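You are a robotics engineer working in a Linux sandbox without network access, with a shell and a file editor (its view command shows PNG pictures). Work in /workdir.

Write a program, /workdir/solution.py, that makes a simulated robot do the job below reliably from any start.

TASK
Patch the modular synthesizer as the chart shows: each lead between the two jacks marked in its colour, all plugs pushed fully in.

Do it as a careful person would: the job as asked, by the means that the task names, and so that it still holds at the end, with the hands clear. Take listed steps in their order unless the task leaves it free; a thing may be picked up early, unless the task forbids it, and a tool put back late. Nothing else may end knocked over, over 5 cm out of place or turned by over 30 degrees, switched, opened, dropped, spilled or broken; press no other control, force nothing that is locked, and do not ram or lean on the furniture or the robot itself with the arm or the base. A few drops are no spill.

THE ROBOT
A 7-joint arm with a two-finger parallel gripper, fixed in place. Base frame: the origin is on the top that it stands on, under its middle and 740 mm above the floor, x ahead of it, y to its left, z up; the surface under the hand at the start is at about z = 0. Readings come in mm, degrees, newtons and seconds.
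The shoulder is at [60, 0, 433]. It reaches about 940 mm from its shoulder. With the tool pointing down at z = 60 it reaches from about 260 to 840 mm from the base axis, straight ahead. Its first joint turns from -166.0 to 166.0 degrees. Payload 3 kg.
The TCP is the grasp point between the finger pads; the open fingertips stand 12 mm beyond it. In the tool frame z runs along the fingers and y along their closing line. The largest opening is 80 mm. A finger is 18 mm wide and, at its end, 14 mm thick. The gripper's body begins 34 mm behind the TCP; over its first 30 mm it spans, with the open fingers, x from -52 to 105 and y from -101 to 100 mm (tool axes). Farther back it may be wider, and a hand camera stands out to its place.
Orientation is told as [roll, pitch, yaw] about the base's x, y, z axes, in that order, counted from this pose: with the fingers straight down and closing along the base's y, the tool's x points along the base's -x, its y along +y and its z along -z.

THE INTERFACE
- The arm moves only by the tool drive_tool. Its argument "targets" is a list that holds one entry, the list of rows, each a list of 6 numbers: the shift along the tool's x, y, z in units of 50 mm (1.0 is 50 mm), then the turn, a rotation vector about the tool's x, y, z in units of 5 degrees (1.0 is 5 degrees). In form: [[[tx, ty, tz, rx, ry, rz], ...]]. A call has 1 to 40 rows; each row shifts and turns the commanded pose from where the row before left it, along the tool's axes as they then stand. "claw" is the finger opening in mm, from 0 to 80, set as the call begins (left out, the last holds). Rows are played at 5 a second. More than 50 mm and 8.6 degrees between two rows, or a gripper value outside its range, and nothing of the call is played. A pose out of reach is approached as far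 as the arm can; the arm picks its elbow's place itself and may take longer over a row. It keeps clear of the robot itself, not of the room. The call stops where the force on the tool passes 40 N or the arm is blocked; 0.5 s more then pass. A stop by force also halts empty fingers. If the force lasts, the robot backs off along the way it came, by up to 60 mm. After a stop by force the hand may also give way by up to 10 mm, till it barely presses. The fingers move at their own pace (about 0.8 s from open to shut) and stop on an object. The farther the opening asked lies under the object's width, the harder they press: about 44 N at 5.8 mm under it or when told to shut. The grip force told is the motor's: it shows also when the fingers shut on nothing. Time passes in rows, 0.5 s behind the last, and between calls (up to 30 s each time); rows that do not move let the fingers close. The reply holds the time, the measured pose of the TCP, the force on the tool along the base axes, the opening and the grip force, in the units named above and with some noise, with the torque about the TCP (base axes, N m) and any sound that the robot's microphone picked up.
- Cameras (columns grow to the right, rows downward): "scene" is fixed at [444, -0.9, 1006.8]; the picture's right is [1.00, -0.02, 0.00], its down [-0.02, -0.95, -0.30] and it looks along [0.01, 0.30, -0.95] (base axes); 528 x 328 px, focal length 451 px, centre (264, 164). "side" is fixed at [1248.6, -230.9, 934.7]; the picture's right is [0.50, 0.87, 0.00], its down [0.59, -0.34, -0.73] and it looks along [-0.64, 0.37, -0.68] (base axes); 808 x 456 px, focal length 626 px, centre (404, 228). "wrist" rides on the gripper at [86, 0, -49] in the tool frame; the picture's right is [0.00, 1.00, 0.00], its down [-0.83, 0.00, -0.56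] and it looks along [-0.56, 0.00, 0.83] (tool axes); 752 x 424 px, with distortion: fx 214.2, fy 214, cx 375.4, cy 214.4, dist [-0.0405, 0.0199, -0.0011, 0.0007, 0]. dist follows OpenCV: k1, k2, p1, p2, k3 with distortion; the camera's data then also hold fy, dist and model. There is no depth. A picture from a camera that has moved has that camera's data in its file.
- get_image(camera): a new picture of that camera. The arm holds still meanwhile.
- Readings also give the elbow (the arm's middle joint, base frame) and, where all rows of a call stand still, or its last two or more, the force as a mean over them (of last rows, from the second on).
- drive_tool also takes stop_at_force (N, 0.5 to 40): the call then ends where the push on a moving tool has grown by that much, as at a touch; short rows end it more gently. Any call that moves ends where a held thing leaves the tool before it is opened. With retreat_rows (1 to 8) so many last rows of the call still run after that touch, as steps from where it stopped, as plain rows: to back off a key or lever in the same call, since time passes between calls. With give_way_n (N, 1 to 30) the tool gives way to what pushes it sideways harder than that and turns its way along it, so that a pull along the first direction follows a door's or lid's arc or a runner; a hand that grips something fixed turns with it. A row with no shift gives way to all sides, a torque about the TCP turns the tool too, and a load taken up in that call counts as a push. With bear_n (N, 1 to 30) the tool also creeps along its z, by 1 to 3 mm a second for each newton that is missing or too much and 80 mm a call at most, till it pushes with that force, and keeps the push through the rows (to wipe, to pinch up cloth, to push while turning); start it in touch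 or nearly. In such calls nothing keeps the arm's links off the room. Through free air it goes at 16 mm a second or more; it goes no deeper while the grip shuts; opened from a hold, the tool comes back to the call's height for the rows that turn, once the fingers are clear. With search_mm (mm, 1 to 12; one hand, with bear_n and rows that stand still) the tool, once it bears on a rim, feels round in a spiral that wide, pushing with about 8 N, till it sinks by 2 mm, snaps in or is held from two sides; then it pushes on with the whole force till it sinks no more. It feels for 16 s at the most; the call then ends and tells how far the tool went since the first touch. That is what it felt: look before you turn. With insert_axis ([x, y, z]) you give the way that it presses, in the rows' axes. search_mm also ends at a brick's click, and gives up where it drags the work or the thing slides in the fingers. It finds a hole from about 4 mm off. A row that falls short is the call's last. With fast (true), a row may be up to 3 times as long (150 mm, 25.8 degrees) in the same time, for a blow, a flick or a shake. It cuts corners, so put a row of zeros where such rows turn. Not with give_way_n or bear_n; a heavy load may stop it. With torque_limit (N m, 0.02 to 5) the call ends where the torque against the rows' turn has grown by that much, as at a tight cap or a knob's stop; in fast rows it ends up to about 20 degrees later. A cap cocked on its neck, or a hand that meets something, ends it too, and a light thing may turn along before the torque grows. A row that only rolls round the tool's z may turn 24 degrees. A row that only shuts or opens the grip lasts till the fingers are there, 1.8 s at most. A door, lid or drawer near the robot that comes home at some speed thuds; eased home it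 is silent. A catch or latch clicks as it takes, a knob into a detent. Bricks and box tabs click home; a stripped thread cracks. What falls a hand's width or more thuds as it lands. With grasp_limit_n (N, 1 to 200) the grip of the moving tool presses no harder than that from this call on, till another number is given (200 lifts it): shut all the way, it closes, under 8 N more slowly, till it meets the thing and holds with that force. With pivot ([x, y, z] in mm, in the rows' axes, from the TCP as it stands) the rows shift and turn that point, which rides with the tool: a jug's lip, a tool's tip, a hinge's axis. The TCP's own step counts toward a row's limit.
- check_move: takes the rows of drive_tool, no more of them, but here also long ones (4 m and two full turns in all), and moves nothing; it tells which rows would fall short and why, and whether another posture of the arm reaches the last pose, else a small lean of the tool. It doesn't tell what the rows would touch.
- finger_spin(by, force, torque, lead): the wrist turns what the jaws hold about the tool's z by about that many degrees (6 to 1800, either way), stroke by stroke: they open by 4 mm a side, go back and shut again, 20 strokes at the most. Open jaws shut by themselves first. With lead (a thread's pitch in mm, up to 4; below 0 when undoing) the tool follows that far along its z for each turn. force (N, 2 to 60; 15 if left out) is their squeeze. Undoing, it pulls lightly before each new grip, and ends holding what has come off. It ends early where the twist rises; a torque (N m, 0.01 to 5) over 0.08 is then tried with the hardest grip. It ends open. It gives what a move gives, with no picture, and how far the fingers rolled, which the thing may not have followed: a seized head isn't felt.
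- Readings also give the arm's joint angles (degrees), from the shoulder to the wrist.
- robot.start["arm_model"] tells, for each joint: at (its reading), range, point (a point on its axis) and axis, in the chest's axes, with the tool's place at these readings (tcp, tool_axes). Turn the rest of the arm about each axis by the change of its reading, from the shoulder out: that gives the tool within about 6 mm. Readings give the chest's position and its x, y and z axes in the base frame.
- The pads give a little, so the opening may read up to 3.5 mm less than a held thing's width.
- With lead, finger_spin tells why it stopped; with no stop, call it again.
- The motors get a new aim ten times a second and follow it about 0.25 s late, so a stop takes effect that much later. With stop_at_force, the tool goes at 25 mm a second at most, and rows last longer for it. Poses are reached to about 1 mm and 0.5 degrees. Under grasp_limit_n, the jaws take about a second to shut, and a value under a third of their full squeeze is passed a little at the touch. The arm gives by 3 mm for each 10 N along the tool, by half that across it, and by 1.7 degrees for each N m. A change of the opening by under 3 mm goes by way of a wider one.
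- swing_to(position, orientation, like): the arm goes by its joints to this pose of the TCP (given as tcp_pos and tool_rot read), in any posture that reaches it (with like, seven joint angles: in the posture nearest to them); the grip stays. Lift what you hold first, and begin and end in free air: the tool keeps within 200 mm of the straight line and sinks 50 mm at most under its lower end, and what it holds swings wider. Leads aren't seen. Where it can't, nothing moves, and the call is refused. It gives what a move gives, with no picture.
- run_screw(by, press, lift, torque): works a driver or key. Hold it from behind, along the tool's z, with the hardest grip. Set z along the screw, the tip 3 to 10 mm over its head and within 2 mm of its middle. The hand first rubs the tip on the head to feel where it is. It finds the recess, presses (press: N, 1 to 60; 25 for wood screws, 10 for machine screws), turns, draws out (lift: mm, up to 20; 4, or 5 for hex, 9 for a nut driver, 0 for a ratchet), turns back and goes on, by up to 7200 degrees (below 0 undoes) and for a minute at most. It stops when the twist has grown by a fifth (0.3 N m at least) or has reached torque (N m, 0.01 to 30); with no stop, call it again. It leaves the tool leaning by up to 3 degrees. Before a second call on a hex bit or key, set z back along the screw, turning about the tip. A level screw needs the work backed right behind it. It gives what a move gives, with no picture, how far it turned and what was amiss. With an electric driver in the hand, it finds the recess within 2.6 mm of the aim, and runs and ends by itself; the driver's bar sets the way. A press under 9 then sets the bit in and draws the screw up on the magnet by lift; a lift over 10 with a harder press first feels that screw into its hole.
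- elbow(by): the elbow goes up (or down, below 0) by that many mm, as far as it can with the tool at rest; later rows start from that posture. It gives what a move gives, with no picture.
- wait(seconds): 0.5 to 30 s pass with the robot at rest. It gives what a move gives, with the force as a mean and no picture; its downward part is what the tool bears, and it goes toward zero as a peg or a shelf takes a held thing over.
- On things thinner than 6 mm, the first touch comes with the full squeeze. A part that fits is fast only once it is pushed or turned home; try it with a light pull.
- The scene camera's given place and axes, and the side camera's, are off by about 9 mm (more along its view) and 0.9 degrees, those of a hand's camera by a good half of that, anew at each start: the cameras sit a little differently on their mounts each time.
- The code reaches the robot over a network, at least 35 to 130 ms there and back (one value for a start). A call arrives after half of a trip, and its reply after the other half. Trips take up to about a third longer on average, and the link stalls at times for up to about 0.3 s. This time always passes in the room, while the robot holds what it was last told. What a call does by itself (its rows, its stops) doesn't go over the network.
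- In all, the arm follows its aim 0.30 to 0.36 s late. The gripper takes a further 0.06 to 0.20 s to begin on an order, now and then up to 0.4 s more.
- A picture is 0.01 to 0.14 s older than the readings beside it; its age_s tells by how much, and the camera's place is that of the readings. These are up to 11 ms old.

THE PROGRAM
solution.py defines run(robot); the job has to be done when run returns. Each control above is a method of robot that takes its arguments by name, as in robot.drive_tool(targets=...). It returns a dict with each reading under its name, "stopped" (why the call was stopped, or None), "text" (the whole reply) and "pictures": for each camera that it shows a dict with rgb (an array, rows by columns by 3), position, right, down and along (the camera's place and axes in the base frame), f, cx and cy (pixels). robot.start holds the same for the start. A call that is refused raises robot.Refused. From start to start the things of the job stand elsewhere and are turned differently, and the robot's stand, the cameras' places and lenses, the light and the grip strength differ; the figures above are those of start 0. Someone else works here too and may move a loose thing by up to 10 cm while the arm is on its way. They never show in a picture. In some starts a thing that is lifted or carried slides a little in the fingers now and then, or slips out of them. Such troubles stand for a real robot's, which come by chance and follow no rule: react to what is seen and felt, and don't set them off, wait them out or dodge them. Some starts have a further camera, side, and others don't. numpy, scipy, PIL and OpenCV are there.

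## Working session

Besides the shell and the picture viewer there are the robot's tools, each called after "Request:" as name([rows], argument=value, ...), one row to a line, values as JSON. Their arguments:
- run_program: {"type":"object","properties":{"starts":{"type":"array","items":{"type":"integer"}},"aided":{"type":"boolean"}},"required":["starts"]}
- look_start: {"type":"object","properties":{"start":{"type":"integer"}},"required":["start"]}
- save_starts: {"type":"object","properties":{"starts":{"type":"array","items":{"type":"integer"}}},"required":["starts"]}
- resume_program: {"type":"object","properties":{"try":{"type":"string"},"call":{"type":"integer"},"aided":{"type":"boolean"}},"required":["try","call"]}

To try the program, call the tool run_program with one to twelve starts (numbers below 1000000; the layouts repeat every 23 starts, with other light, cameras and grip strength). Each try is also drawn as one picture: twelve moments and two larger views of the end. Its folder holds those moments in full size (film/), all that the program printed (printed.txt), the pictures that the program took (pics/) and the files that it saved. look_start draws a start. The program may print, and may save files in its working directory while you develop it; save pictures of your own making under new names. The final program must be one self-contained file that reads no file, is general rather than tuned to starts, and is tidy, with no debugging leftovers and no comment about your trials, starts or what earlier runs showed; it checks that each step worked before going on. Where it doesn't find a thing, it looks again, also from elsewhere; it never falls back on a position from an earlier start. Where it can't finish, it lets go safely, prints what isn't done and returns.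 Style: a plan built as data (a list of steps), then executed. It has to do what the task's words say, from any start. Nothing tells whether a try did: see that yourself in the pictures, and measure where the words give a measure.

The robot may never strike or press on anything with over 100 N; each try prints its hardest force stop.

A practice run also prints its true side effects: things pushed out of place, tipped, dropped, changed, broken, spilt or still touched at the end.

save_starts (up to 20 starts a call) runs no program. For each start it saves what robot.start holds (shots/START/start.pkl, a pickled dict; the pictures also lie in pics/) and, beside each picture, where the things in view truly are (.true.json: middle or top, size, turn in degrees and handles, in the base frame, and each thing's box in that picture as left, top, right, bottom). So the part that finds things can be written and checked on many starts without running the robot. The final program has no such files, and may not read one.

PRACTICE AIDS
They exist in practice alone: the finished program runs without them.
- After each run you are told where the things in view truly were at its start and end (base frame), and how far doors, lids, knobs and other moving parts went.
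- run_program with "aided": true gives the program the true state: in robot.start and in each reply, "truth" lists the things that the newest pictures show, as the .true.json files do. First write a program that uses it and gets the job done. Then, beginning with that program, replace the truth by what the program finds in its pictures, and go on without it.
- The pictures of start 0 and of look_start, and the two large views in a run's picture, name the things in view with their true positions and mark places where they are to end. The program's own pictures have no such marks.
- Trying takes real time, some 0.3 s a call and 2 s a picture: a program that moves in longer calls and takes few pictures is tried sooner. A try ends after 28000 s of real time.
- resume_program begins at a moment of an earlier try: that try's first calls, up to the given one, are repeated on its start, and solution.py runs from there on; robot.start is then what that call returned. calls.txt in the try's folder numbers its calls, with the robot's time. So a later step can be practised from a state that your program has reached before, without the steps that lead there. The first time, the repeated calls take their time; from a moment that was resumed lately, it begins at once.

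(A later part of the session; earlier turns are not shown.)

```bash
cd /workdir && cat src/a_head.py src/b_arm.py src/h_hand.py
```

```text
"""Patches the modular synthesizer as its chart shows, with the wrist camera and by touch.

Lengths are in mm, angles in degrees, forces in newtons; places are in the base frame.
"""
from dataclasses import dataclass, replace
from functools import cached_property, partial
from itertools import combinations, permutations, product
from typing import Callable

import cv2
import numpy as np
from scipy import ndimage
from scipy.optimize import least_squares, minimize
from scipy.sparse.csgraph import dijkstra
from scipy.spatial import cKDTree
from scipy.spatial.transform import Rotation

UP = np.array([0.0, 0.0, 1.0])


class Trouble(Exception):
    """A step did not work out."""


def toward(heading):
    """Level unit vector with this heading."""
    angle = np.radians(heading)
    return np.moveaxis(np.array([np.cos(angle), np.sin(angle), 0 * angle]), 0, -1)


def heading_of(vector):
    return float(np.degrees(np.arctan2(vector[1], vector[0])))


def wrapped(angle):
    return (angle + 180) % 360 - 180


def length(vector):
    return np.linalg.norm(vector, axis=-1)


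def level(point, z=0.0):
    return np.array([point[0], point[1], z], float)


@dataclass(frozen=True)
class Frame:
    """Place of a thing on the table: x runs to its right and y to its back."""
    x: float
    y: float
    yaw: float
    z: float = 0.0

    @cached_property
    def axes(self):
        return np.array([toward(self.yaw), toward(self.yaw + 90), UP])

    def to_base(self, points):
        return np.asarray(points, float) @ self.axes + [self.x, self.y, self.z]

    def from_base(self, points):
        return (np.asarray(points, float) - [self.x, self.y, self.z]) @ self.axes.T


# ---------------------------------------------------------------- the arm

SHOULDER = np.array([60.0, 0.0, 433.0])
UPPER_ARM, FOREARM, FOREARM_CROOK = 326.6, 392.8, 12.1
WRIST_BACK, WRIST_ASIDE, WRIST_RADIUS = 207.0, 88.0, 70.0
WRIST_NEAR, WRIST_FAR = 240.0, 690.0        # easy distances of the wrist from the shoulder
LEAST_BEND = -27.0                          # of the wrist, a little short of the joint's stop
CAMERA_IN_TOOL = np.array([86.0, 0.0, -49.0])


def azimuth(point):
    return heading_of(point - SHOULDER)


def posture(at, along):
    """For a tool at this place that points this way: the wrist's distance from the shoulder, and its bend."""
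    flange = at - WRIST_BACK * along - SHOULDER
    ahead, aside = (flange * along).sum(-1), length(np.cross(flange, along)) - WRIST_ASIDE
    stretch = np.hypot(ahead, aside)
    cos = (stretch ** 2 + FOREARM ** 2 - UPPER_ARM ** 2) / (2 * stretch * FOREARM)
    return stretch, np.degrees(np.arctan2(aside, ahead) - np.arccos(np.clip(cos, -1, 1))) - FOREARM_CROOK


@dataclass(frozen=True, eq=False)
class Pose:
    """Tool pose: the camera's side faces `heading`, and `tilt` lifts that side."""
    at: np.ndarray
    heading: float
    tilt: float

    @cached_property
    def axes(self):
        ahead = toward(self.heading)
        cos, sin = np.cos(np.radians(self.tilt)), np.sin(np.radians(self.tilt))
        return np.column_stack([cos * ahead + sin * UP, toward(self.heading - 90), sin * ahead - cos * UP])

    @cached_property
    def wrist(self):
        along = self.axes[:, 2]
        flange = self.at - WRIST_BACK * along
        aside = SHOULDER - flange
        aside -= (aside @ along) * along
        return flange + WRIST_ASIDE * aside / length(aside)

    @property
    def stretch(self):
        return length(self.wrist - SHOULDER)

    @property
    def bend(self):
        return posture(self.at, self.axes[:, 2])[1]

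    def shifted(self, by):
        return replace(self, at=self.at + by)

    def drawn_back(self, distance):
        return self.shifted(-distance * self.axes[:, 2])

    def to_base(self, point):
        return self.at + self.axes @ point

    def eased(self, near=WRIST_NEAR, far=WRIST_FAR):
        """This pose, moved toward or away from the robot until it is in easy reach."""
        pose, outward = self, toward(azimuth(self.at))
        for _ in range(40):
            lack = np.clip(pose.stretch, near, far) - pose.stretch
            if abs(lack) < 0.5:
                break
            pose = pose.shifted(lack * outward)
        return pose


def aimed(point, heading, tilt, by=(0.0, 0.0, 0.0)):
    """Pose that puts the tool's point `by` on `point`, the heading counted in the last joint's range."""
    at = point - Pose(point, heading, tilt).axes @ by
    least = azimuth(at) + 45
    return Pose(at, (heading - least) % 360 + least, tilt)


def between(start, end, part):
    return Pose(start.at + part * (end.at - start.at), start.heading + part * (end.heading - start.heading),
                start.tilt + part * (end.tilt - start.tilt))


def line(start, end, step=40.0):
    """Poses on the straight way from start to end."""
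    turn = np.hypot(end.heading - start.heading, end.tilt - start.tilt)
    count = int(max(length(end.at - start.at) / step, turn / 7)) + 1
    return [between(start, end, part) for part in np.arange(1, count + 1) / count]


def curve(start, end, step=40.0):
    """Poses from start to end that go round the robot and stay in reach."""
    near = min(WRIST_NEAR, start.stretch, end.stretch)
    far = max(WRIST_FAR, start.stretch, end.stretch)
    first, last = (np.array([azimuth(p.at), length(level(p.at - SHOULDER)), p.at[2]]) for p in (start, end))
    poses = line(start, end, step)
    bent = []
    for index, pose in enumerate(poses, 1):
        angle, radius, z = first + (last - first) * index / len(poses)
        bent.append(replace(pose, at=level(SHOULDER, z) + radius * toward(angle)).eased(near, far))
    return bent


class Arm:
    """Drives the tool through poses and keeps the latest readings."""

    def __init__(self, robot):
        self.robot = robot
        self.sounds = ""
        self.read(robot.start)

    def read(self, reply):
        at = np.array(reply["tcp_pos"], float)
        self.axes = Rotation.from_euler("xyz", reply["tool_rot"], degrees=True).as_matrix() * [-1, 1, -1]
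        self.joints = reply["joint angles"]
        rough = azimuth(at) + 180 - self.joints[6]
        heading = rough + wrapped(heading_of(self.axes[:, 1]) + 90 - rough)
        self.pose = Pose(at, heading, heading_of([-self.axes[2, 2], self.axes[2, 0]]))
        self.opening = reply["grip_width"]
        self.clock = reply["clock"]  #D
        self.force = np.array(reply["wrist_force"], float)
        self.stopped = reply.get("stopped")
        self.sounds += str(reply.get("heard", ""))

    def order(self, control, **arguments):
        try:
            self.read(control(**arguments))
        except self.robot.Refused as refusal:
            raise Trouble(f"the robot refused a move ({refusal})") from None

    def rows(self, poses, shift=48.0, turn=8.3):
        rows, at, axes = [], self.pose.at, self.axes
        for pose in poses:
            spin = Rotation.from_matrix(axes.T @ pose.axes).as_rotvec(degrees=True)
            count = int(max(length(pose.at - at) / shift, length(spin) / turn)) + 1
            for _ in range(count):
                rows.append(np.r_[(pose.at - at) @ axes / 50, spin / 5] / count)
                axes = axes @ Rotation.from_rotvec(spin / count, degrees=True).as_matrix()
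            at = pose.at
        return np.array(rows).tolist()

    def reaches(self, poses):
        """Whether the arm can follow these poses from where it stands."""
        poses = poses[::-(len(poses) // 40 + 1)][::-1]
        try:
            return not self.robot.check_move(targets=[self.rows(poses, 1000, 170)]).get("would fall short")
        except self.robot.Refused:
            return False

    def follow(self, poses, rest=0, **options):
        """Goes through the poses; False if something stopped the tool on the way."""
        rows = self.rows(poses) + [[0.0] * 6] * rest
        for first in range(0, len(rows), 40):
            self.order(self.robot.drive_tool, targets=[rows[first:first + 40]], **options)
            if self.stopped:
                if 'stop_at_force' not in options: note('   stopped:', self.stopped, self.force)  #D
                return False
        if length(self.pose.at - poses[-1].at) > 12:
            raise Trouble("the arm fell short of a pose")
        return True

    def go(self, pose, step=40.0, **options):
        return self.follow(line(self.pose, pose, step), **options)

    def grip(self, opening):
        self.order(self.robot.drive_tool, targets=[[[0.0] * 6] * 5], claw=opening)

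    def is_twisted(self):
        return abs(self.joints[2]) > 70 or abs(self.joints[4]) > 80

    def swing(self, goal):
        """Goes to a pose by the joints, in short stages, so that the elbow ends on top and the forearm untwisted."""
        angle, start, joints = azimuth(goal.at), self.pose, np.array(self.joints)
        change = np.array([angle, 5, 0, 140, 0, goal.bend, angle + 180 - goal.heading]) - joints
        for part in np.linspace(0, 1, int(abs(change).max() / 45) + 2)[1:]:
            pose = between(start, goal, part).eased(min(start.stretch, WRIST_NEAR))
            turn = Rotation.from_matrix(pose.axes * [-1, 1, -1]).as_euler("xyz", degrees=True)
            self.order(self.robot.swing_to, position=pose.at.tolist(), orientation=turn.tolist(),
                       like=(joints + part * change).tolist())
            note('   ->', self.joints, self.stopped, self.clock)  #D


# ---------------------------------------------------------------- getting about and taking hold

LEAN = 44.0             # a plug picked up with the tool leaning so stands upright when the tool leans the other way
HOLD_BEHIND = 20.5      # how far behind its shoulder a plug is held for plugging in


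@dataclass(frozen=True, eq=False)
class Grasp:
    """A way to take hold of a lead, by a plug or, if that is None, by the cord."""
    colour: int
    pose: Pose
    opening: float
    heading: float          # of the lead at that place, toward its loose end
    plug: Plug = None

    @property
    def flip(self):
        """The hand's heading less the lead's, once the fingers have shut."""
        return 180 if abs(wrapped(self.pose.heading - self.heading)) > 90 else 0

    @cached_property
    def approach(self):
        return [self.pose.shifted(rise * UP).eased(near, 705) for rise, near in ((80, 228), (50, 224), (20, 0))]


def opening_for(radius, skew):
    """How far the fingers open to come down over a lead that runs askew between them."""
    return (2 * radius + 19 * abs(np.sin(np.radians(skew))) + 4) / np.cos(np.radians(skew)) + 5.5


def fingertips_at(point, floor, heading, tilt):
    """Pose over the point in which the fingertips touch the floor."""
    height = 12 * np.cos(np.radians(tilt)) + 9 * abs(np.sin(np.radians(tilt))) + 0.3
    return aimed(level(point, floor + height), heading, tilt)


def places_on(plugs):
    return [(plug.behind(back), plug.heading, plug) for back in (15, 7, 22) for plug in plugs]


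class Hand(Arm):
    """The arm, keeping clear of what is on the bench."""

    def __init__(self, robot, bench):
        super().__init__(robot)
        self.bench = bench
        self.holding = None         # the grasp in use
        self.tied_to = None         # where the other end of the held lead is plugged in

    def way_to(self, goal, opening, height=0.0, step=40.0):
        """Poses that lead up, over and down to the goal, clear of everything; None if there are none."""
        start = self.pose
        margin = min(20, *(self.bench.clearance(pose, opening) for pose in (start, goal))) - 3
        for z in [height] + [z for z in (130, 190, 260, 330, 400) if z > height]:
            over = [pose if pose.at[2] >= z else replace(pose, at=level(pose.at, z)).eased() for pose in (start, goal)]
            poses = curve(start, over[0], step) + curve(*over, step) + curve(over[1], goal, step)
            if self.bench.is_clear(poses, opening, margin) and self.stays_slack(poses):
                return poses
        return None

    def stays_slack(self, poses):
        if self.tied_to is None:
            return True
        spans = length(np.array([pose.at for pose in [self.pose] + poses]) - self.tied_to)
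        return spans.max() < max(spans[0] + 10, CORD_LENGTH - 25)

    def can_reach(self, opening, goal, *further, height=0.0):
        poses = self.way_to(goal, opening, height)
        return poses is not None and self.reaches(poses + list(further))

    def travel(self, goal, opening=None, height=0.0):
        """Goes to the goal, by way of this height at least; with an opening given, the hand is empty."""
        options = {} if opening is None else dict(claw=opening)
        for may_untwist in (True, False):
            poses = self.way_to(goal, max(opening or 0, self.opening), height, 25 if opening is None else 40)
            if poses and self.reaches(poses):
                break
            note('   no way', poses is None, self.pose.at, round(self.pose.heading), round(self.pose.tilt), goal.at, round(goal.heading), round(goal.tilt), self.joints)  #D
            if not (poses and may_untwist and self.untwist()):
                raise Trouble("there is no clear way to a pose")
        if not self.follow(poses, rest=1, **options):
            raise Trouble(f"the hand was stopped on its way ({self.stopped})")

    def untwist(self):
        """If the arm is twisted, swings it straight in free air. Returns whether it did."""
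        pose = self.pose
        goal = Pose(level(pose.at, max(pose.at[2], 130)), pose.heading, 0).eased()
        if not self.is_twisted() or pose.at[2] < 50:
            return False
        goal = self.bench.raised_clear(goal, self.opening, 27)
        note('  untwist', pose.at, self.joints, self.clock)  #D
        if not (self.bench.is_clear(line(pose, goal, 20), self.opening, 8) and self.stays_slack([goal])):
            return False
        try:
            self.swing(goal)
        except Trouble:
            note('  SWING refused')  #D
            return False
        return True

    def go_home(self):
        """Takes the empty hand high up before the synthesizer."""
        angle = azimuth(self.bench.synth.to_base((60, -250, 0)))
        self.travel(aimed(level(SHOULDER, 400) + 480 * toward(angle), angle + 180, 0), 80, 250)

    def is_open(self, grasp, litter=6, further=()):
        """Whether the hand can come down to this grasp, and go on through further poses."""
        if grasp.pose.bend < LEAST_BEND or not 225 < grasp.pose.stretch < 705:
            return False
        poses = [*grasp.approach, grasp.pose, *further]
        return (self.bench.is_clear(poses[3:] + poses[:3], grasp.opening, 4) and self.bench.litter(grasp) <= litter
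                and self.can_reach(grasp.opening, *poses, height=self.height_for(grasp.pose)))

    def height_for(self, goal):
        return 150 if length(level(goal.at - self.pose.at)) > 100 else 0

    def leaning_grasp(self, colour, plug):
        """The grasp from which this plug can be plugged in, if there is one."""
        point = plug.behind(HOLD_BEHIND)
        if abs(plug.pitch) < 9 and point[2] - self.bench.floor(point) < 10:
            floor = max(point[2] - BODY_RADIUS, self.bench.floor(point))
            for skew, lean in product((0, 9, -9, 18, -18, 27, -27), (LEAN, LEAN - 4)):
                pose = fingertips_at(point, floor, plug.heading + skew, min(lean + plug.pitch, LEAN + 1))
                grasp = Grasp(colour, pose, opening_for(BODY_RADIUS, skew), plug.heading, plug)
                if self.is_open(grasp):
                    if skew: note('  leaning skew', skew, lean)  #D
                    return grasp
        return None

    def any_grasp(self, colour, places, skews=(0, 20, 35, 48), litter=6):
        """The squarest grasp at any of these places, each a point, a heading and a plug or None."""
        for skew, (point, heading, plug), tilt in product(skews, places, (0, 18, 35, -12, 46, -22)):
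            for turn in dict.fromkeys((skew, -skew, 180 + skew, 180 - skew)):
                pose = fingertips_at(point, self.bench.floor(point), heading + turn, tilt)
                grasp = Grasp(colour, pose, opening_for(BODY_RADIUS if plug else CORD_RADIUS, skew), heading, plug)
                if self.is_open(grasp, litter):
                    note('  grasp', COLOURS[colour], 'plug' if plug else 'cord', self.bench.synth.from_base(point).round(), 'turn', turn, 'tilt', tilt, 'litter', litter)  #D
                    return grasp
        return None

    def come_down(self, grasp):
        """Brings the hand down to a grasp, till the fingertips touch."""
        pose, (high, _, low) = grasp.pose, grasp.approach
        self.travel(high, grasp.opening, self.height_for(pose))
        if not self.follow(line(high, low, 5) + line(low, pose.shifted(6 * UP), 5), stop_at_force=5):
            raise Trouble("the hand met something above the lead")
        raised = pose.at[2] - fingertips_at(pose.at, self.bench.floor(pose.at), 0, pose.tilt).at[2]
        self.go(pose.shifted((-1 if raised > 3 else -5) * UP), 1.5, stop_at_force=2.5)

    def take(self, grasp):
        """Takes hold, and comes back up the same way. Returns the pose in which the fingers shut."""
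        self.come_down(grasp)
        self.shut_on(grasp)
        shut_at, (high, _, low) = self.pose, grasp.approach
        self.follow(line(shut_at, low, 10) + line(low, high, 12))
        return shut_at

    def shut_on(self, grasp):
        self.grip(0)
        if self.stopped:
            self.grip(0)
        note('  taken at', self.pose.at - grasp.pose.at, 'z %.1f' % self.pose.at[2], 'width', self.opening)  #D
        if not (5 if grasp.plug else 0.4) < self.opening < 11:
            raise Trouble("the fingers missed the lead")
        self.holding = grasp
        if self.bench.anchor(grasp.colour) is not None:
            self.tied_to = self.bench.jack(self.bench.anchor(grasp.colour)) + 35 * UP

    def release(self, opening):
        self.grip(opening)
        self.holding = self.tied_to = None

    def set_down(self):
        """Lowers what is held till it or the fingers touch something, and lets go."""
        pose = self.pose
        self.go(replace(pose, at=fingertips_at(pose.at, 1, 0, pose.tilt).at), 3, stop_at_force=2.5)
        self.release(22)
        self.go(self.pose.shifted(45 * UP), 20)
```

Request:
run_program(starts=[7,10,16,18,20,8,11,21], aided=true)

```text
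start 7: the program ran to its end; ended at 1007 s after 627 calls; force stops 0; side effects: none; picture: runs/021_start7/film.png
truly, at the start (base frame, mm): yellow patch lead middle [266.0, 115.0, 2.0]; yellow plug middle [208.0, 13.0, 5.0], turned 160.0 degrees; yellow plug middle [246.0, 0.0, 5.0], turned 160.0 degrees; blue patch lead middle [515.0, -320.0, 2.0]; blue plug middle [398.0, -334.0, 5.0], turned 106.0 degrees; blue plug middle [409.0, -372.0, 5.0], turned 106.0 degrees; red patch lead middle [351.0, 214.0, 3.0]; red plug middle [236.0, 187.0, 5.0], turned 114.0 degrees; red plug middle [259.0, 139.0, 6.0], turned 118.0 degrees; green patch lead middle [479.0, -142.0, 2.0]; green plug middle [392.0, -221.0, 5.0], turned 142.0 degrees; green plug middle [424.0, -245.0, 5.0], turned 142.0 degrees; modular synthesizer middle [461.0, -47.0, 34.0], turned -46.0 degrees; patch chart middle [685.0, 29.0, 133.0], turned -51.0 degrees
truly, at the end (base frame, mm): yellow patch lead middle [412.0, 36.0, 90.0]; yellow plug middle [342.0, 9.0, 63.0], turned -33.0 degrees; yellow plug middle [391.0, -42.0, 63.0], turned 125.0 degrees; blue patch lead middle [459.0, -30.0, 88.0]; blue plug middle [367.0, -16.0, 63.0], turned 146.0 degrees; blue plug middle [440.0, -92.0, 63.0], turned 180.0 degrees; red patch lead middle [443.0, -120.0, 65.0]; red plug middle [489.0, -142.0, 63.0], turned 37.0 degrees; red plug middle [415.0, -67.0, 63.0], turned 127.0 degrees; green patch lead middle [497.0, -112.0, 102.0]; green plug middle [464.0, -117.0, 63.0], turned 140.0 degrees; green plug middle [513.0, -167.0, 63.0], turned 144.0 degrees
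All leads are patched.

start 10: the program ran to its end; ended at 991 s after 627 calls; force stops 0; side effects: none; picture: runs/021_start10/film.png
truly, at the start (base frame, mm): yellow patch lead middle [170.0, 274.0, 2.0]; yellow plug middle [171.0, 157.0, 5.0], turned -170.0 degrees; yellow plug middle [210.0, 164.0, 5.0], turned -170.0 degrees; blue patch lead middle [644.0, 242.0, 4.0]; blue plug middle [670.0, 124.0, 5.0], turned -162.0 degrees; blue plug middle [701.0, 144.0, 5.0], turned -161.0 degrees; red patch lead middle [215.0, 189.0, 3.0]; red plug middle [193.0, 77.0, 5.0], turned 171.0 degrees; red plug middle [233.0, 71.0, 5.0], turned 171.0 degrees; green patch lead middle [593.0, 186.0, 2.0]; green plug middle [508.0, 106.0, 5.0], turned 143.0 degrees; green plug middle [540.0, 82.0, 5.0], turned 143.0 degrees; modular synthesizer middle [399.0, 306.0, 34.0], turned -6.0 degrees
truly, at the end (base frame, mm): yellow patch lead middle [336.0, 257.0, 73.0]; yellow plug middle [343.0, 266.0, 63.0], turned 47.0 degrees; blue patch lead middle [360.0, 253.0, 71.0]; blue plug middle [308.0, 269.0, 63.0], turned 175.0 degrees; blue plug middle [412.0, 259.0, 63.0], turned -99.0 degrees; red patch lead middle [388.0, 240.0, 63.0]; red plug middle [377.0, 262.0, 63.0], turned 178.0 degrees; red plug middle [482.0, 252.0, 63.0], turned -98.0 degrees; green patch lead middle [493.0, 319.0, 107.0]; green plug middle [517.0, 249.0, 63.0], turned 66.0 degrees; green plug middle [447.0, 255.0, 63.0], turned 178.0 degrees
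All leads are patched.

start 16: the program ran to its end; ended at 1010 s after 607 calls; force stops 1, the hardest at 40 N; side effects: none; picture: runs/021_start16/film.png
truly, at the start (base frame, mm): yellow patch lead middle [206.0, -120.0, 2.0]; yellow plug middle [100.0, -170.0, 5.0], turned 125.0 degrees; yellow plug middle [123.0, -203.0, 5.0], turned 125.0 degrees; blue patch lead middle [270.0, -550.0, 2.0]; blue plug middle [155.0, -575.0, 5.0], turned 112.0 degrees; blue plug middle [170.0, -612.0, 5.0], turned 112.0 degrees; red patch lead middle [342.0, 89.0, 2.0]; red plug middle [225.0, 77.0, 5.0], turned 106.0 degrees; red plug middle [236.0, 38.0, 5.0], turned 106.0 degrees; green patch lead middle [170.0, -488.0, 2.0]; green plug middle [68.0, -430.0, 5.0], turned 70.0 degrees; green plug middle [55.0, -468.0, 5.0], turned 70.0 degrees; patch chart middle [531.0, -222.0, 133.0], turned -86.0 degrees; modular synthesizer middle [274.0, -302.0, 34.0], turned -92.0 degrees
truly, at the end (base frame, mm): yellow patch lead middle [264.0, -227.0, 86.0]; yellow plug middle [212.0, -186.0, 63.0], turned -24.0 degrees; yellow plug middle [216.0, -256.0, 63.0], turned 174.0 degrees; blue patch lead middle [212.0, -295.0, 80.0]; blue plug middle [214.0, -221.0, 63.0], turned 104.0 degrees; blue plug middle [219.0, -326.0, 63.0], turned 145.0 degrees; red patch lead middle [196.0, -342.0, 83.0]; red plug middle [218.0, -291.0, 63.0], turned 81.0 degrees; red plug middle [222.0, -396.0, 63.0], turned -149.0 degrees; green patch lead middle [194.0, -379.0, 57.0]; green plug middle [224.0, -431.0, 63.0], turned 16.0 degrees; green plug middle [221.0, -361.0, 63.0], turned -95.0 degrees
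All leads are patched.

start 18: the program ran to its end; ended at 1249 s after 827 calls; force stops 1, the hardest at 40 N; side effects: none; picture: runs/021_start18/film.png
truly, at the start (base frame, mm): yellow patch lead middle [171.0, -188.0, 2.0]; yellow plug middle [66.0, -135.0, 5.0], turned 73.0 degrees; yellow plug middle [55.0, -173.0, 5.0], turned 73.0 degrees; blue patch lead middle [154.0, -597.0, 2.0]; blue plug middle [39.0, -566.0, 5.0], turned 91.0 degrees; blue plug middle [39.0, -606.0, 5.0], turned 91.0 degrees; red patch lead middle [357.0, -2.0, 2.0]; red plug middle [240.0, 7.0, 5.0], turned 96.0 degrees; red plug middle [244.0, -32.0, 5.0], turned 96.0 degrees; green patch lead middle [247.0, -515.0, 2.0]; green plug middle [130.0, -527.0, 5.0], turned 106.0 degrees; green plug middle [141.0, -566.0, 5.0], turned 106.0 degrees; modular synthesizer middle [221.0, -304.0, 34.0], turned -89.0 degrees; patch chart middle [510.0, -327.0, 133.0], turned -91.0 degrees
truly, at the end (base frame, mm): yellow patch lead middle [64.0, -228.0, 100.0]; yellow plug middle [86.0, -251.0, 63.0], turned -174.0 degrees; yellow plug middle [116.0, -314.0, 63.0], turned -128.0 degrees; blue patch lead middle [174.0, -314.0, 84.0]; blue plug middle [146.0, -377.0, 63.0], turned 38.0 degrees; blue plug middle [101.0, -283.0, 63.0], turned 111.0 degrees; red patch lead middle [176.0, -415.0, 81.0]; red plug middle [177.0, -440.0, 63.0], turned -54.0 degrees; red plug middle [131.0, -346.0, 63.0], turned 111.0 degrees; green patch lead middle [212.0, -469.0, 68.0]; green plug middle [192.0, -472.0, 63.0], turned 51.0 degrees; green plug middle [161.0, -409.0, 63.0], turned 108.0 degrees; modular synthesizer middle [180.0, -342.0, 34.0], turned -64.0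 degrees
Could not plug the red lead into jack 7: the hand met something above the lead.
All leads are patched.

start 20: the program ran to its end; ended at 1014 s after 622 calls; force stops 0; side effects: none; picture: runs/021_start20/film.png
truly, at the start (base frame, mm): yellow patch lead middle [250.0, 167.0, 2.0]; yellow plug middle [180.0, 83.0, 5.0], turned 134.0 degrees; yellow plug middle [208.0, 55.0, 5.0], turned 134.0 degrees; blue patch lead middle [753.0, -124.0, 2.0]; blue plug middle [638.0, -148.0, 5.0], turned 111.0 degrees; blue plug middle [652.0, -185.0, 5.0], turned 111.0 degrees; red patch lead middle [211.0, 352.0, 2.0]; red plug middle [156.0, 248.0, 5.0], turned 162.0 degrees; red plug middle [193.0, 236.0, 5.0], turned 162.0 degrees; green patch lead middle [495.0, -102.0, 2.0]; green plug middle [380.0, -123.0, 5.0], turned 111.0 degrees; green plug middle [394.0, -161.0, 5.0], turned 111.0 degrees; patch chart middle [552.0, 290.0, 133.0], turned -44.0 degrees; modular synthesizer middle [410.0, 64.0, 34.0], turned -58.0 degrees
truly, at the end (base frame, mm): yellow patch lead middle [358.0, 140.0, 83.0]; yellow plug middle [361.0, 78.0, 63.0], turned -52.0 degrees; yellow plug middle [315.0, 131.0, 63.0], turned -142.0 degrees; blue patch lead middle [425.0, 110.0, 86.0]; blue plug middle [338.0, 105.0, 63.0], turned 151.0 degrees; blue plug middle [407.0, 26.0, 63.0], turned 134.0 degrees; red patch lead middle [464.0, 45.0, 97.0]; red plug middle [384.0, 52.0, 63.0], turned 138.0 degrees; red plug middle [453.0, -27.0, 63.0], turned -5.0 degrees; green patch lead middle [509.0, -45.0, 100.0]; green plug middle [476.0, -53.0, 63.0], turned -148.0 degrees; green plug middle [430.0, -1.0, 63.0], turned -60.0 degrees; orange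 block middle [652.0, -352.0, 30.0], turned -39.0 degrees; teal block middle [716.0, -289.0, 45.0], turned -46.0 degrees
All leads are patched.

start 8: the program ran to its end; ended at 1229 s after 721 calls; force stops 0; side effects: none; picture: runs/021_start8/film.png
truly, at the start (base frame, mm): yellow patch lead middle [319.0, 217.0, 2.0]; yellow plug middle [283.0, 105.0, 5.0], turned 172.0 degrees; yellow plug middle [323.0, 100.0, 5.0], turned 172.0 degrees; blue patch lead middle [650.0, 196.0, 2.0]; blue plug middle [694.0, 87.0, 5.0], turned -148.0 degrees; blue plug middle [728.0, 108.0, 5.0], turned -148.0 degrees; red patch lead middle [154.0, 377.0, 2.0]; red plug middle [154.0, 273.0, 5.0], turned -165.0 degrees; red plug middle [192.0, 283.0, 5.0], turned -165.0 degrees; green patch lead middle [630.0, 326.0, 3.0]; green plug middle [650.0, 209.0, 5.0], turned -163.0 degrees; green plug middle [694.0, 228.0, 5.0], turned -157.0 degrees; patch chart middle [319.0, 528.0, 133.0], turned 1.0 degrees; modular synthesizer middle [449.0, 259.0, 34.0], turned -9.0 degrees
truly, at the end (base frame, mm): yellow patch lead middle [354.0, 142.0, 77.0]; yellow plug middle [338.0, 162.0, 63.0], turned -147.0 degrees; yellow plug middle [407.0, 170.0, 63.0], turned -76.0 degrees; blue patch lead middle [409.0, 233.0, 104.0]; blue plug middle [373.0, 166.0, 63.0], turned -125.0 degrees; blue plug middle [477.0, 177.0, 63.0], turned -40.0 degrees; red patch lead middle [449.0, 149.0, 101.0]; red plug middle [546.0, 185.0, 63.0], turned 3.0 degrees; red plug middle [442.0, 173.0, 63.0], turned -173.0 degrees; green patch lead middle [594.0, 173.0, 73.0]; green plug middle [581.0, 189.0, 63.0], turned 28.0 degrees; green plug middle [512.0, 181.0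, 63.0], turned -176.0 degrees
All leads are patched.

start 11: the program ran to its end; ended at 600 s after 346 calls; force stops 0; side effects: patch red a is still touched; picture: runs/021_start11/film.png
truly, at the start (base frame, mm): yellow patch lead middle [168.0, 379.0, 2.0]; yellow plug middle [215.0, 272.0, 5.0], turned -147.0 degrees; yellow plug middle [249.0, 294.0, 5.0], turned -147.0 degrees; blue patch lead middle [712.0, 212.0, 2.0]; blue plug middle [677.0, 100.0, 5.0], turned 172.0 degrees; blue plug middle [716.0, 95.0, 5.0], turned 172.0 degrees; red patch lead middle [151.0, 208.0, 2.0]; red plug middle [175.0, 93.0, 5.0], turned -158.0 degrees; red plug middle [212.0, 108.0, 5.0], turned -158.0 degrees; green patch lead middle [563.0, 196.0, 2.0]; green plug middle [556.0, 79.0, 5.0], turned -174.0 degrees; green plug middle [596.0, 83.0, 5.0], turned -174.0 degrees; modular synthesizer middle [456.0, 258.0, 34.0], turned -11.0 degrees
truly, at the end (base frame, mm): yellow patch lead middle [168.0, 379.0, 2.0]; yellow plug middle [215.0, 272.0, 5.0], turned -147.0 degrees; yellow plug middle [249.0, 294.0, 5.0], turned -147.0 degrees; blue patch lead middle [712.0, 212.0, 2.0]; blue plug middle [677.0, 100.0, 5.0], turned 171.0 degrees; blue plug middle [716.0, 95.0, 5.0], turned 172.0 degrees; red patch lead middle [475.0, 0.0, 9.0]; red plug middle [578.0, -38.0, 5.0], turned 82.0 degrees; red plug middle [570.0, -54.0, 5.0], turned 73.0 degrees; green patch lead middle [487.0, 195.0, 90.0]; green plug middle [490.0, 191.0, 63.0], turned 67.0 degrees; green plug middle [558.0, 173.0, 63.0], turned -133.0 degrees; modular synthesizer middle [451.0, 249.0, 34.0], turned -15.0 degrees; orange block middle [910.0, 212.0, 30.0],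 turned 5.0 degrees
Could not plug the red lead into jack 4: the hand met something above the lead.

start 21: the program ran to its end; ended at 740 s after 497 calls; force stops 0; side effects: none; picture: runs/021_start21/film.png
truly, at the start (base frame, mm): yellow patch lead middle [379.0, 258.0, 2.0]; yellow plug middle [316.0, 160.0, 5.0], turned 157.0 degrees; yellow plug middle [353.0, 144.0, 5.0], turned 157.0 degrees; blue patch lead middle [726.0, 247.0, 2.0]; blue plug middle [678.0, 138.0, 5.0], turned 176.0 degrees; blue plug middle [718.0, 135.0, 5.0], turned 176.0 degrees; red patch lead middle [79.0, 392.0, 2.0]; red plug middle [135.0, 289.0, 5.0], turned -142.0 degrees; red plug middle [167.0, 314.0, 5.0], turned -142.0 degrees; green patch lead middle [631.0, 352.0, 2.0]; green plug middle [654.0, 237.0, 5.0], turned -159.0 degrees; green plug middle [691.0, 251.0, 5.0], turned -159.0 degrees; modular synthesizer middle [445.0, 280.0, 34.0], turned 0.0 degrees; patch chart middle [419.0, 579.0, 133.0], turned -3.0 degrees
truly, at the end (base frame, mm): yellow patch lead middle [388.0, 282.0, 82.0]; yellow plug middle [383.0, 250.0, 63.0], turned 77.0 degrees; yellow plug middle [313.0, 256.0, 63.0], turned -78.0 degrees; blue patch lead middle [408.0, 316.0, 89.0]; blue plug middle [453.0, 244.0, 63.0], turned 10.0 degrees; blue plug middle [348.0, 253.0, 63.0], turned -177.0 degrees; red patch lead middle [424.0, 231.0, 69.0]; red plug middle [418.0, 247.0, 63.0], turned 176.0 degrees; red plug middle [523.0, 238.0, 63.0], turned -42.0 degrees; green patch lead middle [540.0, 250.0, 80.0]; green plug middle [557.0, 235.0, 63.0], turned 40.0 degrees; green plug middle [488.0, 241.0, 63.0], turned 172.0 degrees
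All leads are patched.
```

```bash
cd /workdir && cat src/j_leads.py src/k_jack.py
```

```text
# ---------------------------------------------------------------- carrying a lead

HOIST_Z = 580.0                     # height at which a lead hangs clear of everything
TOUCH_DOWN_Z = CORD_LENGTH + 60     # height at which its lower plug is about to touch the table


def pull_from_under_case(hand, caught):
    """Draws the held cord up at the case's edge, so as not to drag the case, and off a corner that it cuts."""
    bench = hand.bench
    outward = bench.outward(caught[0])
    foot, along = caught[0] + 14 * outward, np.cross(UP, outward)
    round_corner = max((bench.outward(point) @ along for point in caught), key=abs)
    along *= np.sign(round_corner)
    past_corner = 60 + max((point - foot) @ along for point in caught) if abs(round_corner) > 0.6 else 0
    lowest = np.clip(length(level(hand.holding.pose.at) - foot), min(hand.pose.at[2], 300), 300)
    points = [level(foot, z) + min(20 + z - lowest, past_corner) * along for z in np.arange(lowest, 480, 5.0)]
    for heading, tilt in ((hand.pose.heading, hand.pose.tilt), (azimuth(foot) + 180, 35), (azimuth(foot) + 180, 55)):
        pull = [aimed(point, heading, tilt) for point in points]
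        if all(220 < pose.stretch < 705 and abs(pose.heading - pull[0].heading) < 1 for pose in pull):
            break
    pull = [bench.raised_clear(pose.eased(225, 705), 10, 4) for pose in line(hand.pose, pull[0], 8) + pull]
    note('  pull at', bench.synth.from_base(foot).round(), 'from z %.0f, %.0f %.0f past %.0f' % (lowest, heading, tilt, past_corner))  #D
    if not hand.follow(pull, stop_at_force=25):
        raise Trouble(f"the cord did not come out from under the case ({hand.stopped})")


def hoist(hand):
    """Lifts the held lead till all of it hangs free."""
    bench = hand.bench
    if hand.pose.at[2] < 280:
        middle = np.vstack([bench.table.lead(hand.holding.colour), hand.pose.at]).mean(0)
        hand.travel(bench.raised_clear(Pose(level(middle, 300), hand.pose.heading, 0).eased(), 10, 20), height=130)
    hand.travel(Pose(level(hand.pose.at, HOIST_Z), hand.pose.heading, 0).eased())
    hand.untwist()


def lower_along(hand, track, last):
    """Lowers a hanging lead onto a track, ending in the pose `last`; False if the arm cannot."""
    heights = np.linspace(TOUCH_DOWN_Z, last.at[2], len(track))
    poses = [replace(last, at=level(point, z)).eased() for point, z in zip(track, heights)]
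    top = replace(last, at=level(track[0], HOIST_Z)).eased()
    if not (hand.bench.is_clear(poses, 10, 5) and hand.can_reach(10, top, *poses)):
        return False
    hand.travel(top)
    if not (hand.go(poses[0].shifted(30 * UP), 20, rest=5) and hand.follow(poses)):
        raise Trouble(f"the lead could not be lowered ({hand.stopped})")
    hand.bench.table.expect(hand.holding.colour, track)
    return True


def lay_out(hand):
    """Lifts the held lead clear and lays it out in the open. Returns the place."""
    colour = hand.holding.colour
    track = hand.bench.track_for(colour)
    hoist(hand)
    for turn in (0, -30, 30, -60, 60, -90, 90):
        last = aimed(level(track[-1], 45), heading_of(track[-1] - track[-5]) + hand.holding.flip + turn, 0)
        if hand.bench.clearance(last.shifted(-32 * UP), 22) > 5 and lower_along(hand, track, last):
            hand.set_down()
            hand.bench.tried.append((colour, track[-1]))
            return track[len(track) // 3:].mean(0)
    raise Trouble("there is no room to lay the lead out")


def trail_toward(hand, jack):
    """Lifts the held lead clear and lets its other plug down in the open before a jack. Returns the place."""
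    bench = hand.bench
    track = bench.track_from(hand.holding.colour, jack, 305)[:5:-1]
    track += np.outer(np.linspace(0, 1, len(track)) ** 2, level(bench.jack(jack)) + 90 * toward(bench.front) - track[-1])
    hoist(hand)
    for turn in (0, -30, -60):
        if lower_along(hand, track, aimed(level(track[-1], 210), bench.front + turn, 0)):
            return track[4]
    raise Trouble("there is no room to let the other plug down")


def stretch_out(hand):
    """Draws the held end of a half plugged lead away from its jack, and puts it down. Returns the place."""
    bench, grasp = hand.bench, hand.holding
    jack = bench.anchor(grasp.colour)
    track = bench.track_from(grasp.colour, jack, 320)
    outward = heading_of(track[-1] - track[-2])
    bench.tried.append((grasp.colour, track[-1]))
    hand.untwist()
    for turn, tilt in product((0, -30, 30, -60, 60), (grasp.pose.tilt, 0, 25)):
        last = aimed(level(track[-1 if grasp.plug else -5], 35), outward + grasp.flip + turn, tilt)
        first = bench.raised_clear(replace(last, at=level(track[11], 90)), 10, 15).eased()
        if (last.bend > LEAST_BEND and bench.clearance(last.shifted(-20 * UP), 22) > 5
                and hand.can_reach(10, first, *curve(first, last), height=90)):
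            hand.travel(first, height=90)
            if not hand.follow(curve(first, last, 5), stop_at_force=2.5):
                note('  taut', length(hand.pose.at - last.at), hand.force)  #D
                hand.go(hand.pose.shifted(-30 * toward(outward)), 10)
            hand.set_down()
            return track[-4]
    raise Trouble("there is no room to put the plug down")


def find_stroke(hand, colour):
    """Where the shut fingertips can come down behind a lead, and the stroke that drags it toward the open."""
    bench = hand.bench
    points = bench.table.lead(colour)
    points = points[np.unique(points // 9, axis=0, return_index=True)[1]]
    gaps = bench.off_case(points)
    open_place = bench.synth.to_base((100, -220, 0))
    for point in points[abs(gaps - 0.8 * gaps.max(initial=0)).argsort()[:40]]:
        way = toward(heading_of(open_place - point))
        for aside, tilt, heading in product((0, 8, -8), (0, 25, 40, 49), range(0, 360, 8)):
            start = Grasp(colour, fingertips_at(point - 17 * way + aside * np.cross(UP, way), 0, heading, tilt), 0, heading)
            if hand.is_open(start, 35, [start.pose.shifted(distance * way) for distance in (25, 50, 75, 100)]):
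                note('  RAKE', bench.synth.from_base(start.pose.at).round(), aside, tilt, wrapped(heading - bench.front))  #D
                return start, 100 * way
    return None


def rake(hand, start, stroke):
    hand.come_down(start)
    hand.go(hand.pose.shifted(1.2 * UP))
    hand.go(hand.pose.shifted(stroke), 4, stop_at_force=16)
    film(hand); note('  raked', length(hand.pose.at - start.pose.at), hand.stopped, hand.force)  #D
    hand.go(hand.pose.shifted(45 * UP), 20)


# ---------------------------------------------------------------- at a jack

HELD_WAY = np.array([np.cos(np.radians(LEAN)), 0.0, np.sin(np.radians(LEAN))])
WELL_HELD = Plug(HOLD_BEHIND * HELD_WAY + (-7.2, 0.0, 7.5), HELD_WAY)       # in tool axes, after a leaning grasp
SEATED_GAP = 1.7        # the most by which a plug that is fully in seems to stand off the panel


class Socket:
    """The hand's work at one jack. `held` is the plug in tool axes."""

    def __init__(self, eyes, colour, jack, held=WELL_HELD):
        self.eyes, self.hand, self.bench = eyes, eyes.hand, eyes.bench
        self.colour, self.jack, self.held = colour, jack, held
        self.place, self.heading = self.bench.jack(jack), self.bench.front

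    def pose(self, depth, ahead=0.0, aside=0.0, heading=None):
        """Pose that holds the plug upright with its tip so deep in the jack, or that far off it."""
        heading = self.heading if heading is None else heading
        tilt = -heading_of(self.held.way[::-2]) + 0.6 * np.degrees(ahead / (HOLD_BEHIND + TIP_LENGTH))
        tip = self.place - depth * UP + ahead * toward(heading) + aside * toward(heading + 90)
        return aimed(tip, heading, tilt, self.held.behind(-TIP_LENGTH))

    def depth(self):
        return self.place[2] - self.hand.pose.to_base(self.held.behind(-TIP_LENGTH))[2]

    def sides(self):
        """The headings from which the hand has room at the jack, the best first."""
        costs = {}
        for turn in range(-60, 73, 4):
            pose = self.pose(TIP_LENGTH, heading=self.bench.front + turn)
            room = self.bench.clearance(pose, 14)
            if pose.bend > LEAST_BEND - 15 and 228 < pose.stretch < WRIST_FAR and room > -1.5:
                costs[pose.heading] = abs(turn) + 2 * lack(pose.bend, LEAST_BEND + 3) + 5 * lack(room, 4)
        return sorted(costs, key=costs.get)

    def hover(self, opening):
        """Goes over the jack, turned as for plugging in."""
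        hand, bench = self.hand, self.bench
        self.place = bench.jack(self.jack)
        sides = self.sides()
        for heading in sides[:1]:
            before = aimed(self.place + 40 * toward(heading) + 105 * UP, heading, -15)
            hand.travel(bench.raised_clear(before.eased(), 30, 15), opening, 150)
            hand.untwist()
        for self.heading in sides:
            over, seated = self.pose(-65), self.pose(TIP_LENGTH, ahead=-3)
            if hand.can_reach(opening or 10, over, seated.drawn_back(50), seated.shifted(-8 * UP)):
                note('  side %.0f' % wrapped(self.heading - self.bench.front), 'clear %.1f' % self.bench.clearance(seated, 14), 'bend %.0f' % seated.bend)  #D
                hand.travel(over, opening)
                return
        raise Trouble("the hand cannot get at the jack")

    def sight(self, opening=None):
        """Hovers over the jack and measures it from there. Returns the picture."""
        for rise in (0, 40, 80):
            self.hover(opening)
            if rise:
                self.hand.go(self.hand.pose.shifted(rise * UP).eased(), 20, rest=1)
            picture = self.eyes.snap()
            jacks = self.eyes.jacks_in(picture)
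            if jacks is not None and length(jacks[self.jack] - self.place) < 15:
                self.place = jacks[self.jack]
                return picture
        raise Trouble("the synthesizer is not where it was")

    def slide_in(self, depth):
        """Comes in along the fingers till the plug's tip is at this depth."""
        hand, pose = self.hand, self.pose(depth)
        if not (hand.go(pose.drawn_back(45), 15) and hand.go(pose, 5, stop_at_force=8)):
            raise Trouble("something is in the way before the jack")

    def peck(self, ahead, aside):
        """Sets the tip down this far off the jack. Returns how deep it got."""
        hand, above = self.hand, self.pose(-3, ahead, aside)
        for _ in range(3):
            if not hand.go(above, 4, rest=1, stop_at_force=8):
                raise Trouble("something is in the way over the jack")
            if abs(hand.pose.at - above.at)[:2].max() < 0.6:
                break
        e = hand.pose.at - above.at  #D
        hand.go(hand.pose.shifted(-12 * UP), 1, stop_at_force=7)
        note('  peck %.1f %.1f' % (ahead, aside), e, 'depth %.1f' % self.depth(), hand.force)  #D
        return self.depth()

    def feel_for_hole(self):
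        """Pecks at the jack and, if need be, round it, till the tip sinks in. A dip tells of the hole's rim."""
        spots = [(1.8 * row + 0.9 * (column % 2), 1.4 * column) for row in range(-5, 6) for column in (0, -1, 1)]
        depths, middle = {}, (0, 0)
        for _ in range(19):
            narrowness = 3 if middle == (0, 0) else 1.3
            spot = min(set(spots) - set(depths), key=lambda spot: length(np.subtract(spot, middle) * (1, narrowness)))
            depths[spot] = self.peck(*spot)
            if depths[spot] > 5.5:
                return
            if depths[spot] > np.median(list(depths.values())) + 1:
                middle = spot
            self.hand.go(self.hand.pose.shifted((depths[spot] + 3) * UP))
        raise Trouble("the tip did not find the hole")

    def push_home(self):
        """Pushes the plug in. Returns whether it has snapped."""
        hand = self.hand
        for _ in range(2):
            hand.go(hand.pose.shifted((self.depth() - TIP_LENGTH - 5.5) * UP), 1, stop_at_force=17)
            note('  push depth %.1f' % self.depth(), hand.sounds, hand.force, hand.joints)  #D
            if self.depth() > TIP_LENGTH - 1.2:
                break
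        return "snap" in hand.sounds

    def pull_out(self):
        """Draws the plug out till its tip is just over the panel, and looks how it is held."""
        self.hand.go(self.hand.pose.shifted((self.depth() + 8) * UP), 2, stop_at_force=25)
        self.held = self.eyes.plug_in_hand(self.eyes.snap(), self.colour, self.held)

    def grip_at(self, depth):
        """Shuts the fingers on the plug as it stands in the jack, about so deep."""
        self.held = WELL_HELD
        self.hand.go(self.pose(depth), 2, rest=1, stop_at_force=8)
        self.hand.shut_on(Grasp(self.colour, replace(self.hand.pose, tilt=LEAN), 16, self.heading, Plug(self.place, -UP)))

    def comb(self, *spots):
        """Draws the tip over the panel through these spots by the jack, to push a cord out of the way."""
        hand = self.hand
        poses = [self.pose(-0.6).shifted(ahead * toward(self.heading) + aside * toward(self.heading + 90))
                 for ahead, aside in spots]
        way = [hand.pose, poses[0].shifted(9 * UP), *poses]
        hand.follow([pose for start, end in zip(way, way[1:]) for pose in line(start, end, 3)], stop_at_force=3.5)
        note('  comb', spots, length(hand.pose.at - poses[-1].at))  #D
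        hand.go(hand.pose.shifted(16 * UP), 5)
        hand.go(self.pose(-16), 5, stop_at_force=4)

    def drape_back(self):
        """Lifts the cord off the panel and lets it down behind the jacks."""
        hand, bench = self.hand, self.bench
        for ahead, rise, tilt in ((0, 60, hand.pose.tilt), (0, 230, -15), (-70, 180, -15), (-60, 90, -15)):
            pose = aimed(self.place + ahead * toward(bench.front) + rise * UP, self.heading, tilt).eased()
            if bench.clearance(pose, 10) > 8 and hand.can_reach(10, pose):
                hand.travel(pose)
        note('  draped')  #D
        hand.travel(self.pose(-45))
        self.slide_in(-7)

    def leave(self):
        """Lets go of the plug and backs off."""
        film(self.hand)  #D
        self.hand.release(15)
        self.hand.go(self.hand.pose.drawn_back(50), 12)
        self.bench.plugged.add(self.jack)
        self.bench.update()

    def plug_in(self):
        """Brings the held plug to the jack and pushes it in till it snaps. A cord under it keeps it from that."""
        hand = self.hand
        remedies = [partial(self.comb, (26, 0), (0, -9), (-20, 0)), self.drape_back,
                    partial(self.comb, (-16, 0), (0, 9), (45, 0)), self.drape_back, None]
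        self.held = self.eyes.plug_in_hand(self.sight(), self.colour, self.held)
        self.slide_in(-7)
        for clear_jack in remedies:
            hand.sounds = ""
            self.feel_for_hole()
            if self.push_home() or not clear_jack:
                break
            hand.release(14)
            self.grip_at(TIP_LENGTH - 2 * CORD_RADIUS)
            self.pull_out()
            clear_jack()
        self.leave()
        gap = self.eyes.gap_at(self.eyes.snap(), self.colour, self.place)
        compare(self, self.colour, Plug(self.place, -UP), 'in')  #D
        if np.isnan(gap) and "snap" not in hand.sounds:
            self.bench.plugged.remove(self.jack)
            raise Trouble("the plug did not stay in the jack")
        if gap > SEATED_GAP:
            self.press_again(gap)

    def take_standing_plug(self, gap=0.0):
        self.bench.plugged.discard(self.jack)
        self.bench.update()
        self.held = WELL_HELD
        try:
            self.sight(16)
            self.slide_in(TIP_LENGTH - gap)
            self.grip_at(TIP_LENGTH - gap)
        except Trouble:
            self.leave()
            raise

    def press_again(self, gap):
        note('  PRESS AGAIN', self.jack, gap)  #D
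        self.take_standing_plug(gap)
        self.push_home()
        self.leave()

    def unplug(self):
        self.take_standing_plug()
        self.pull_out()
```

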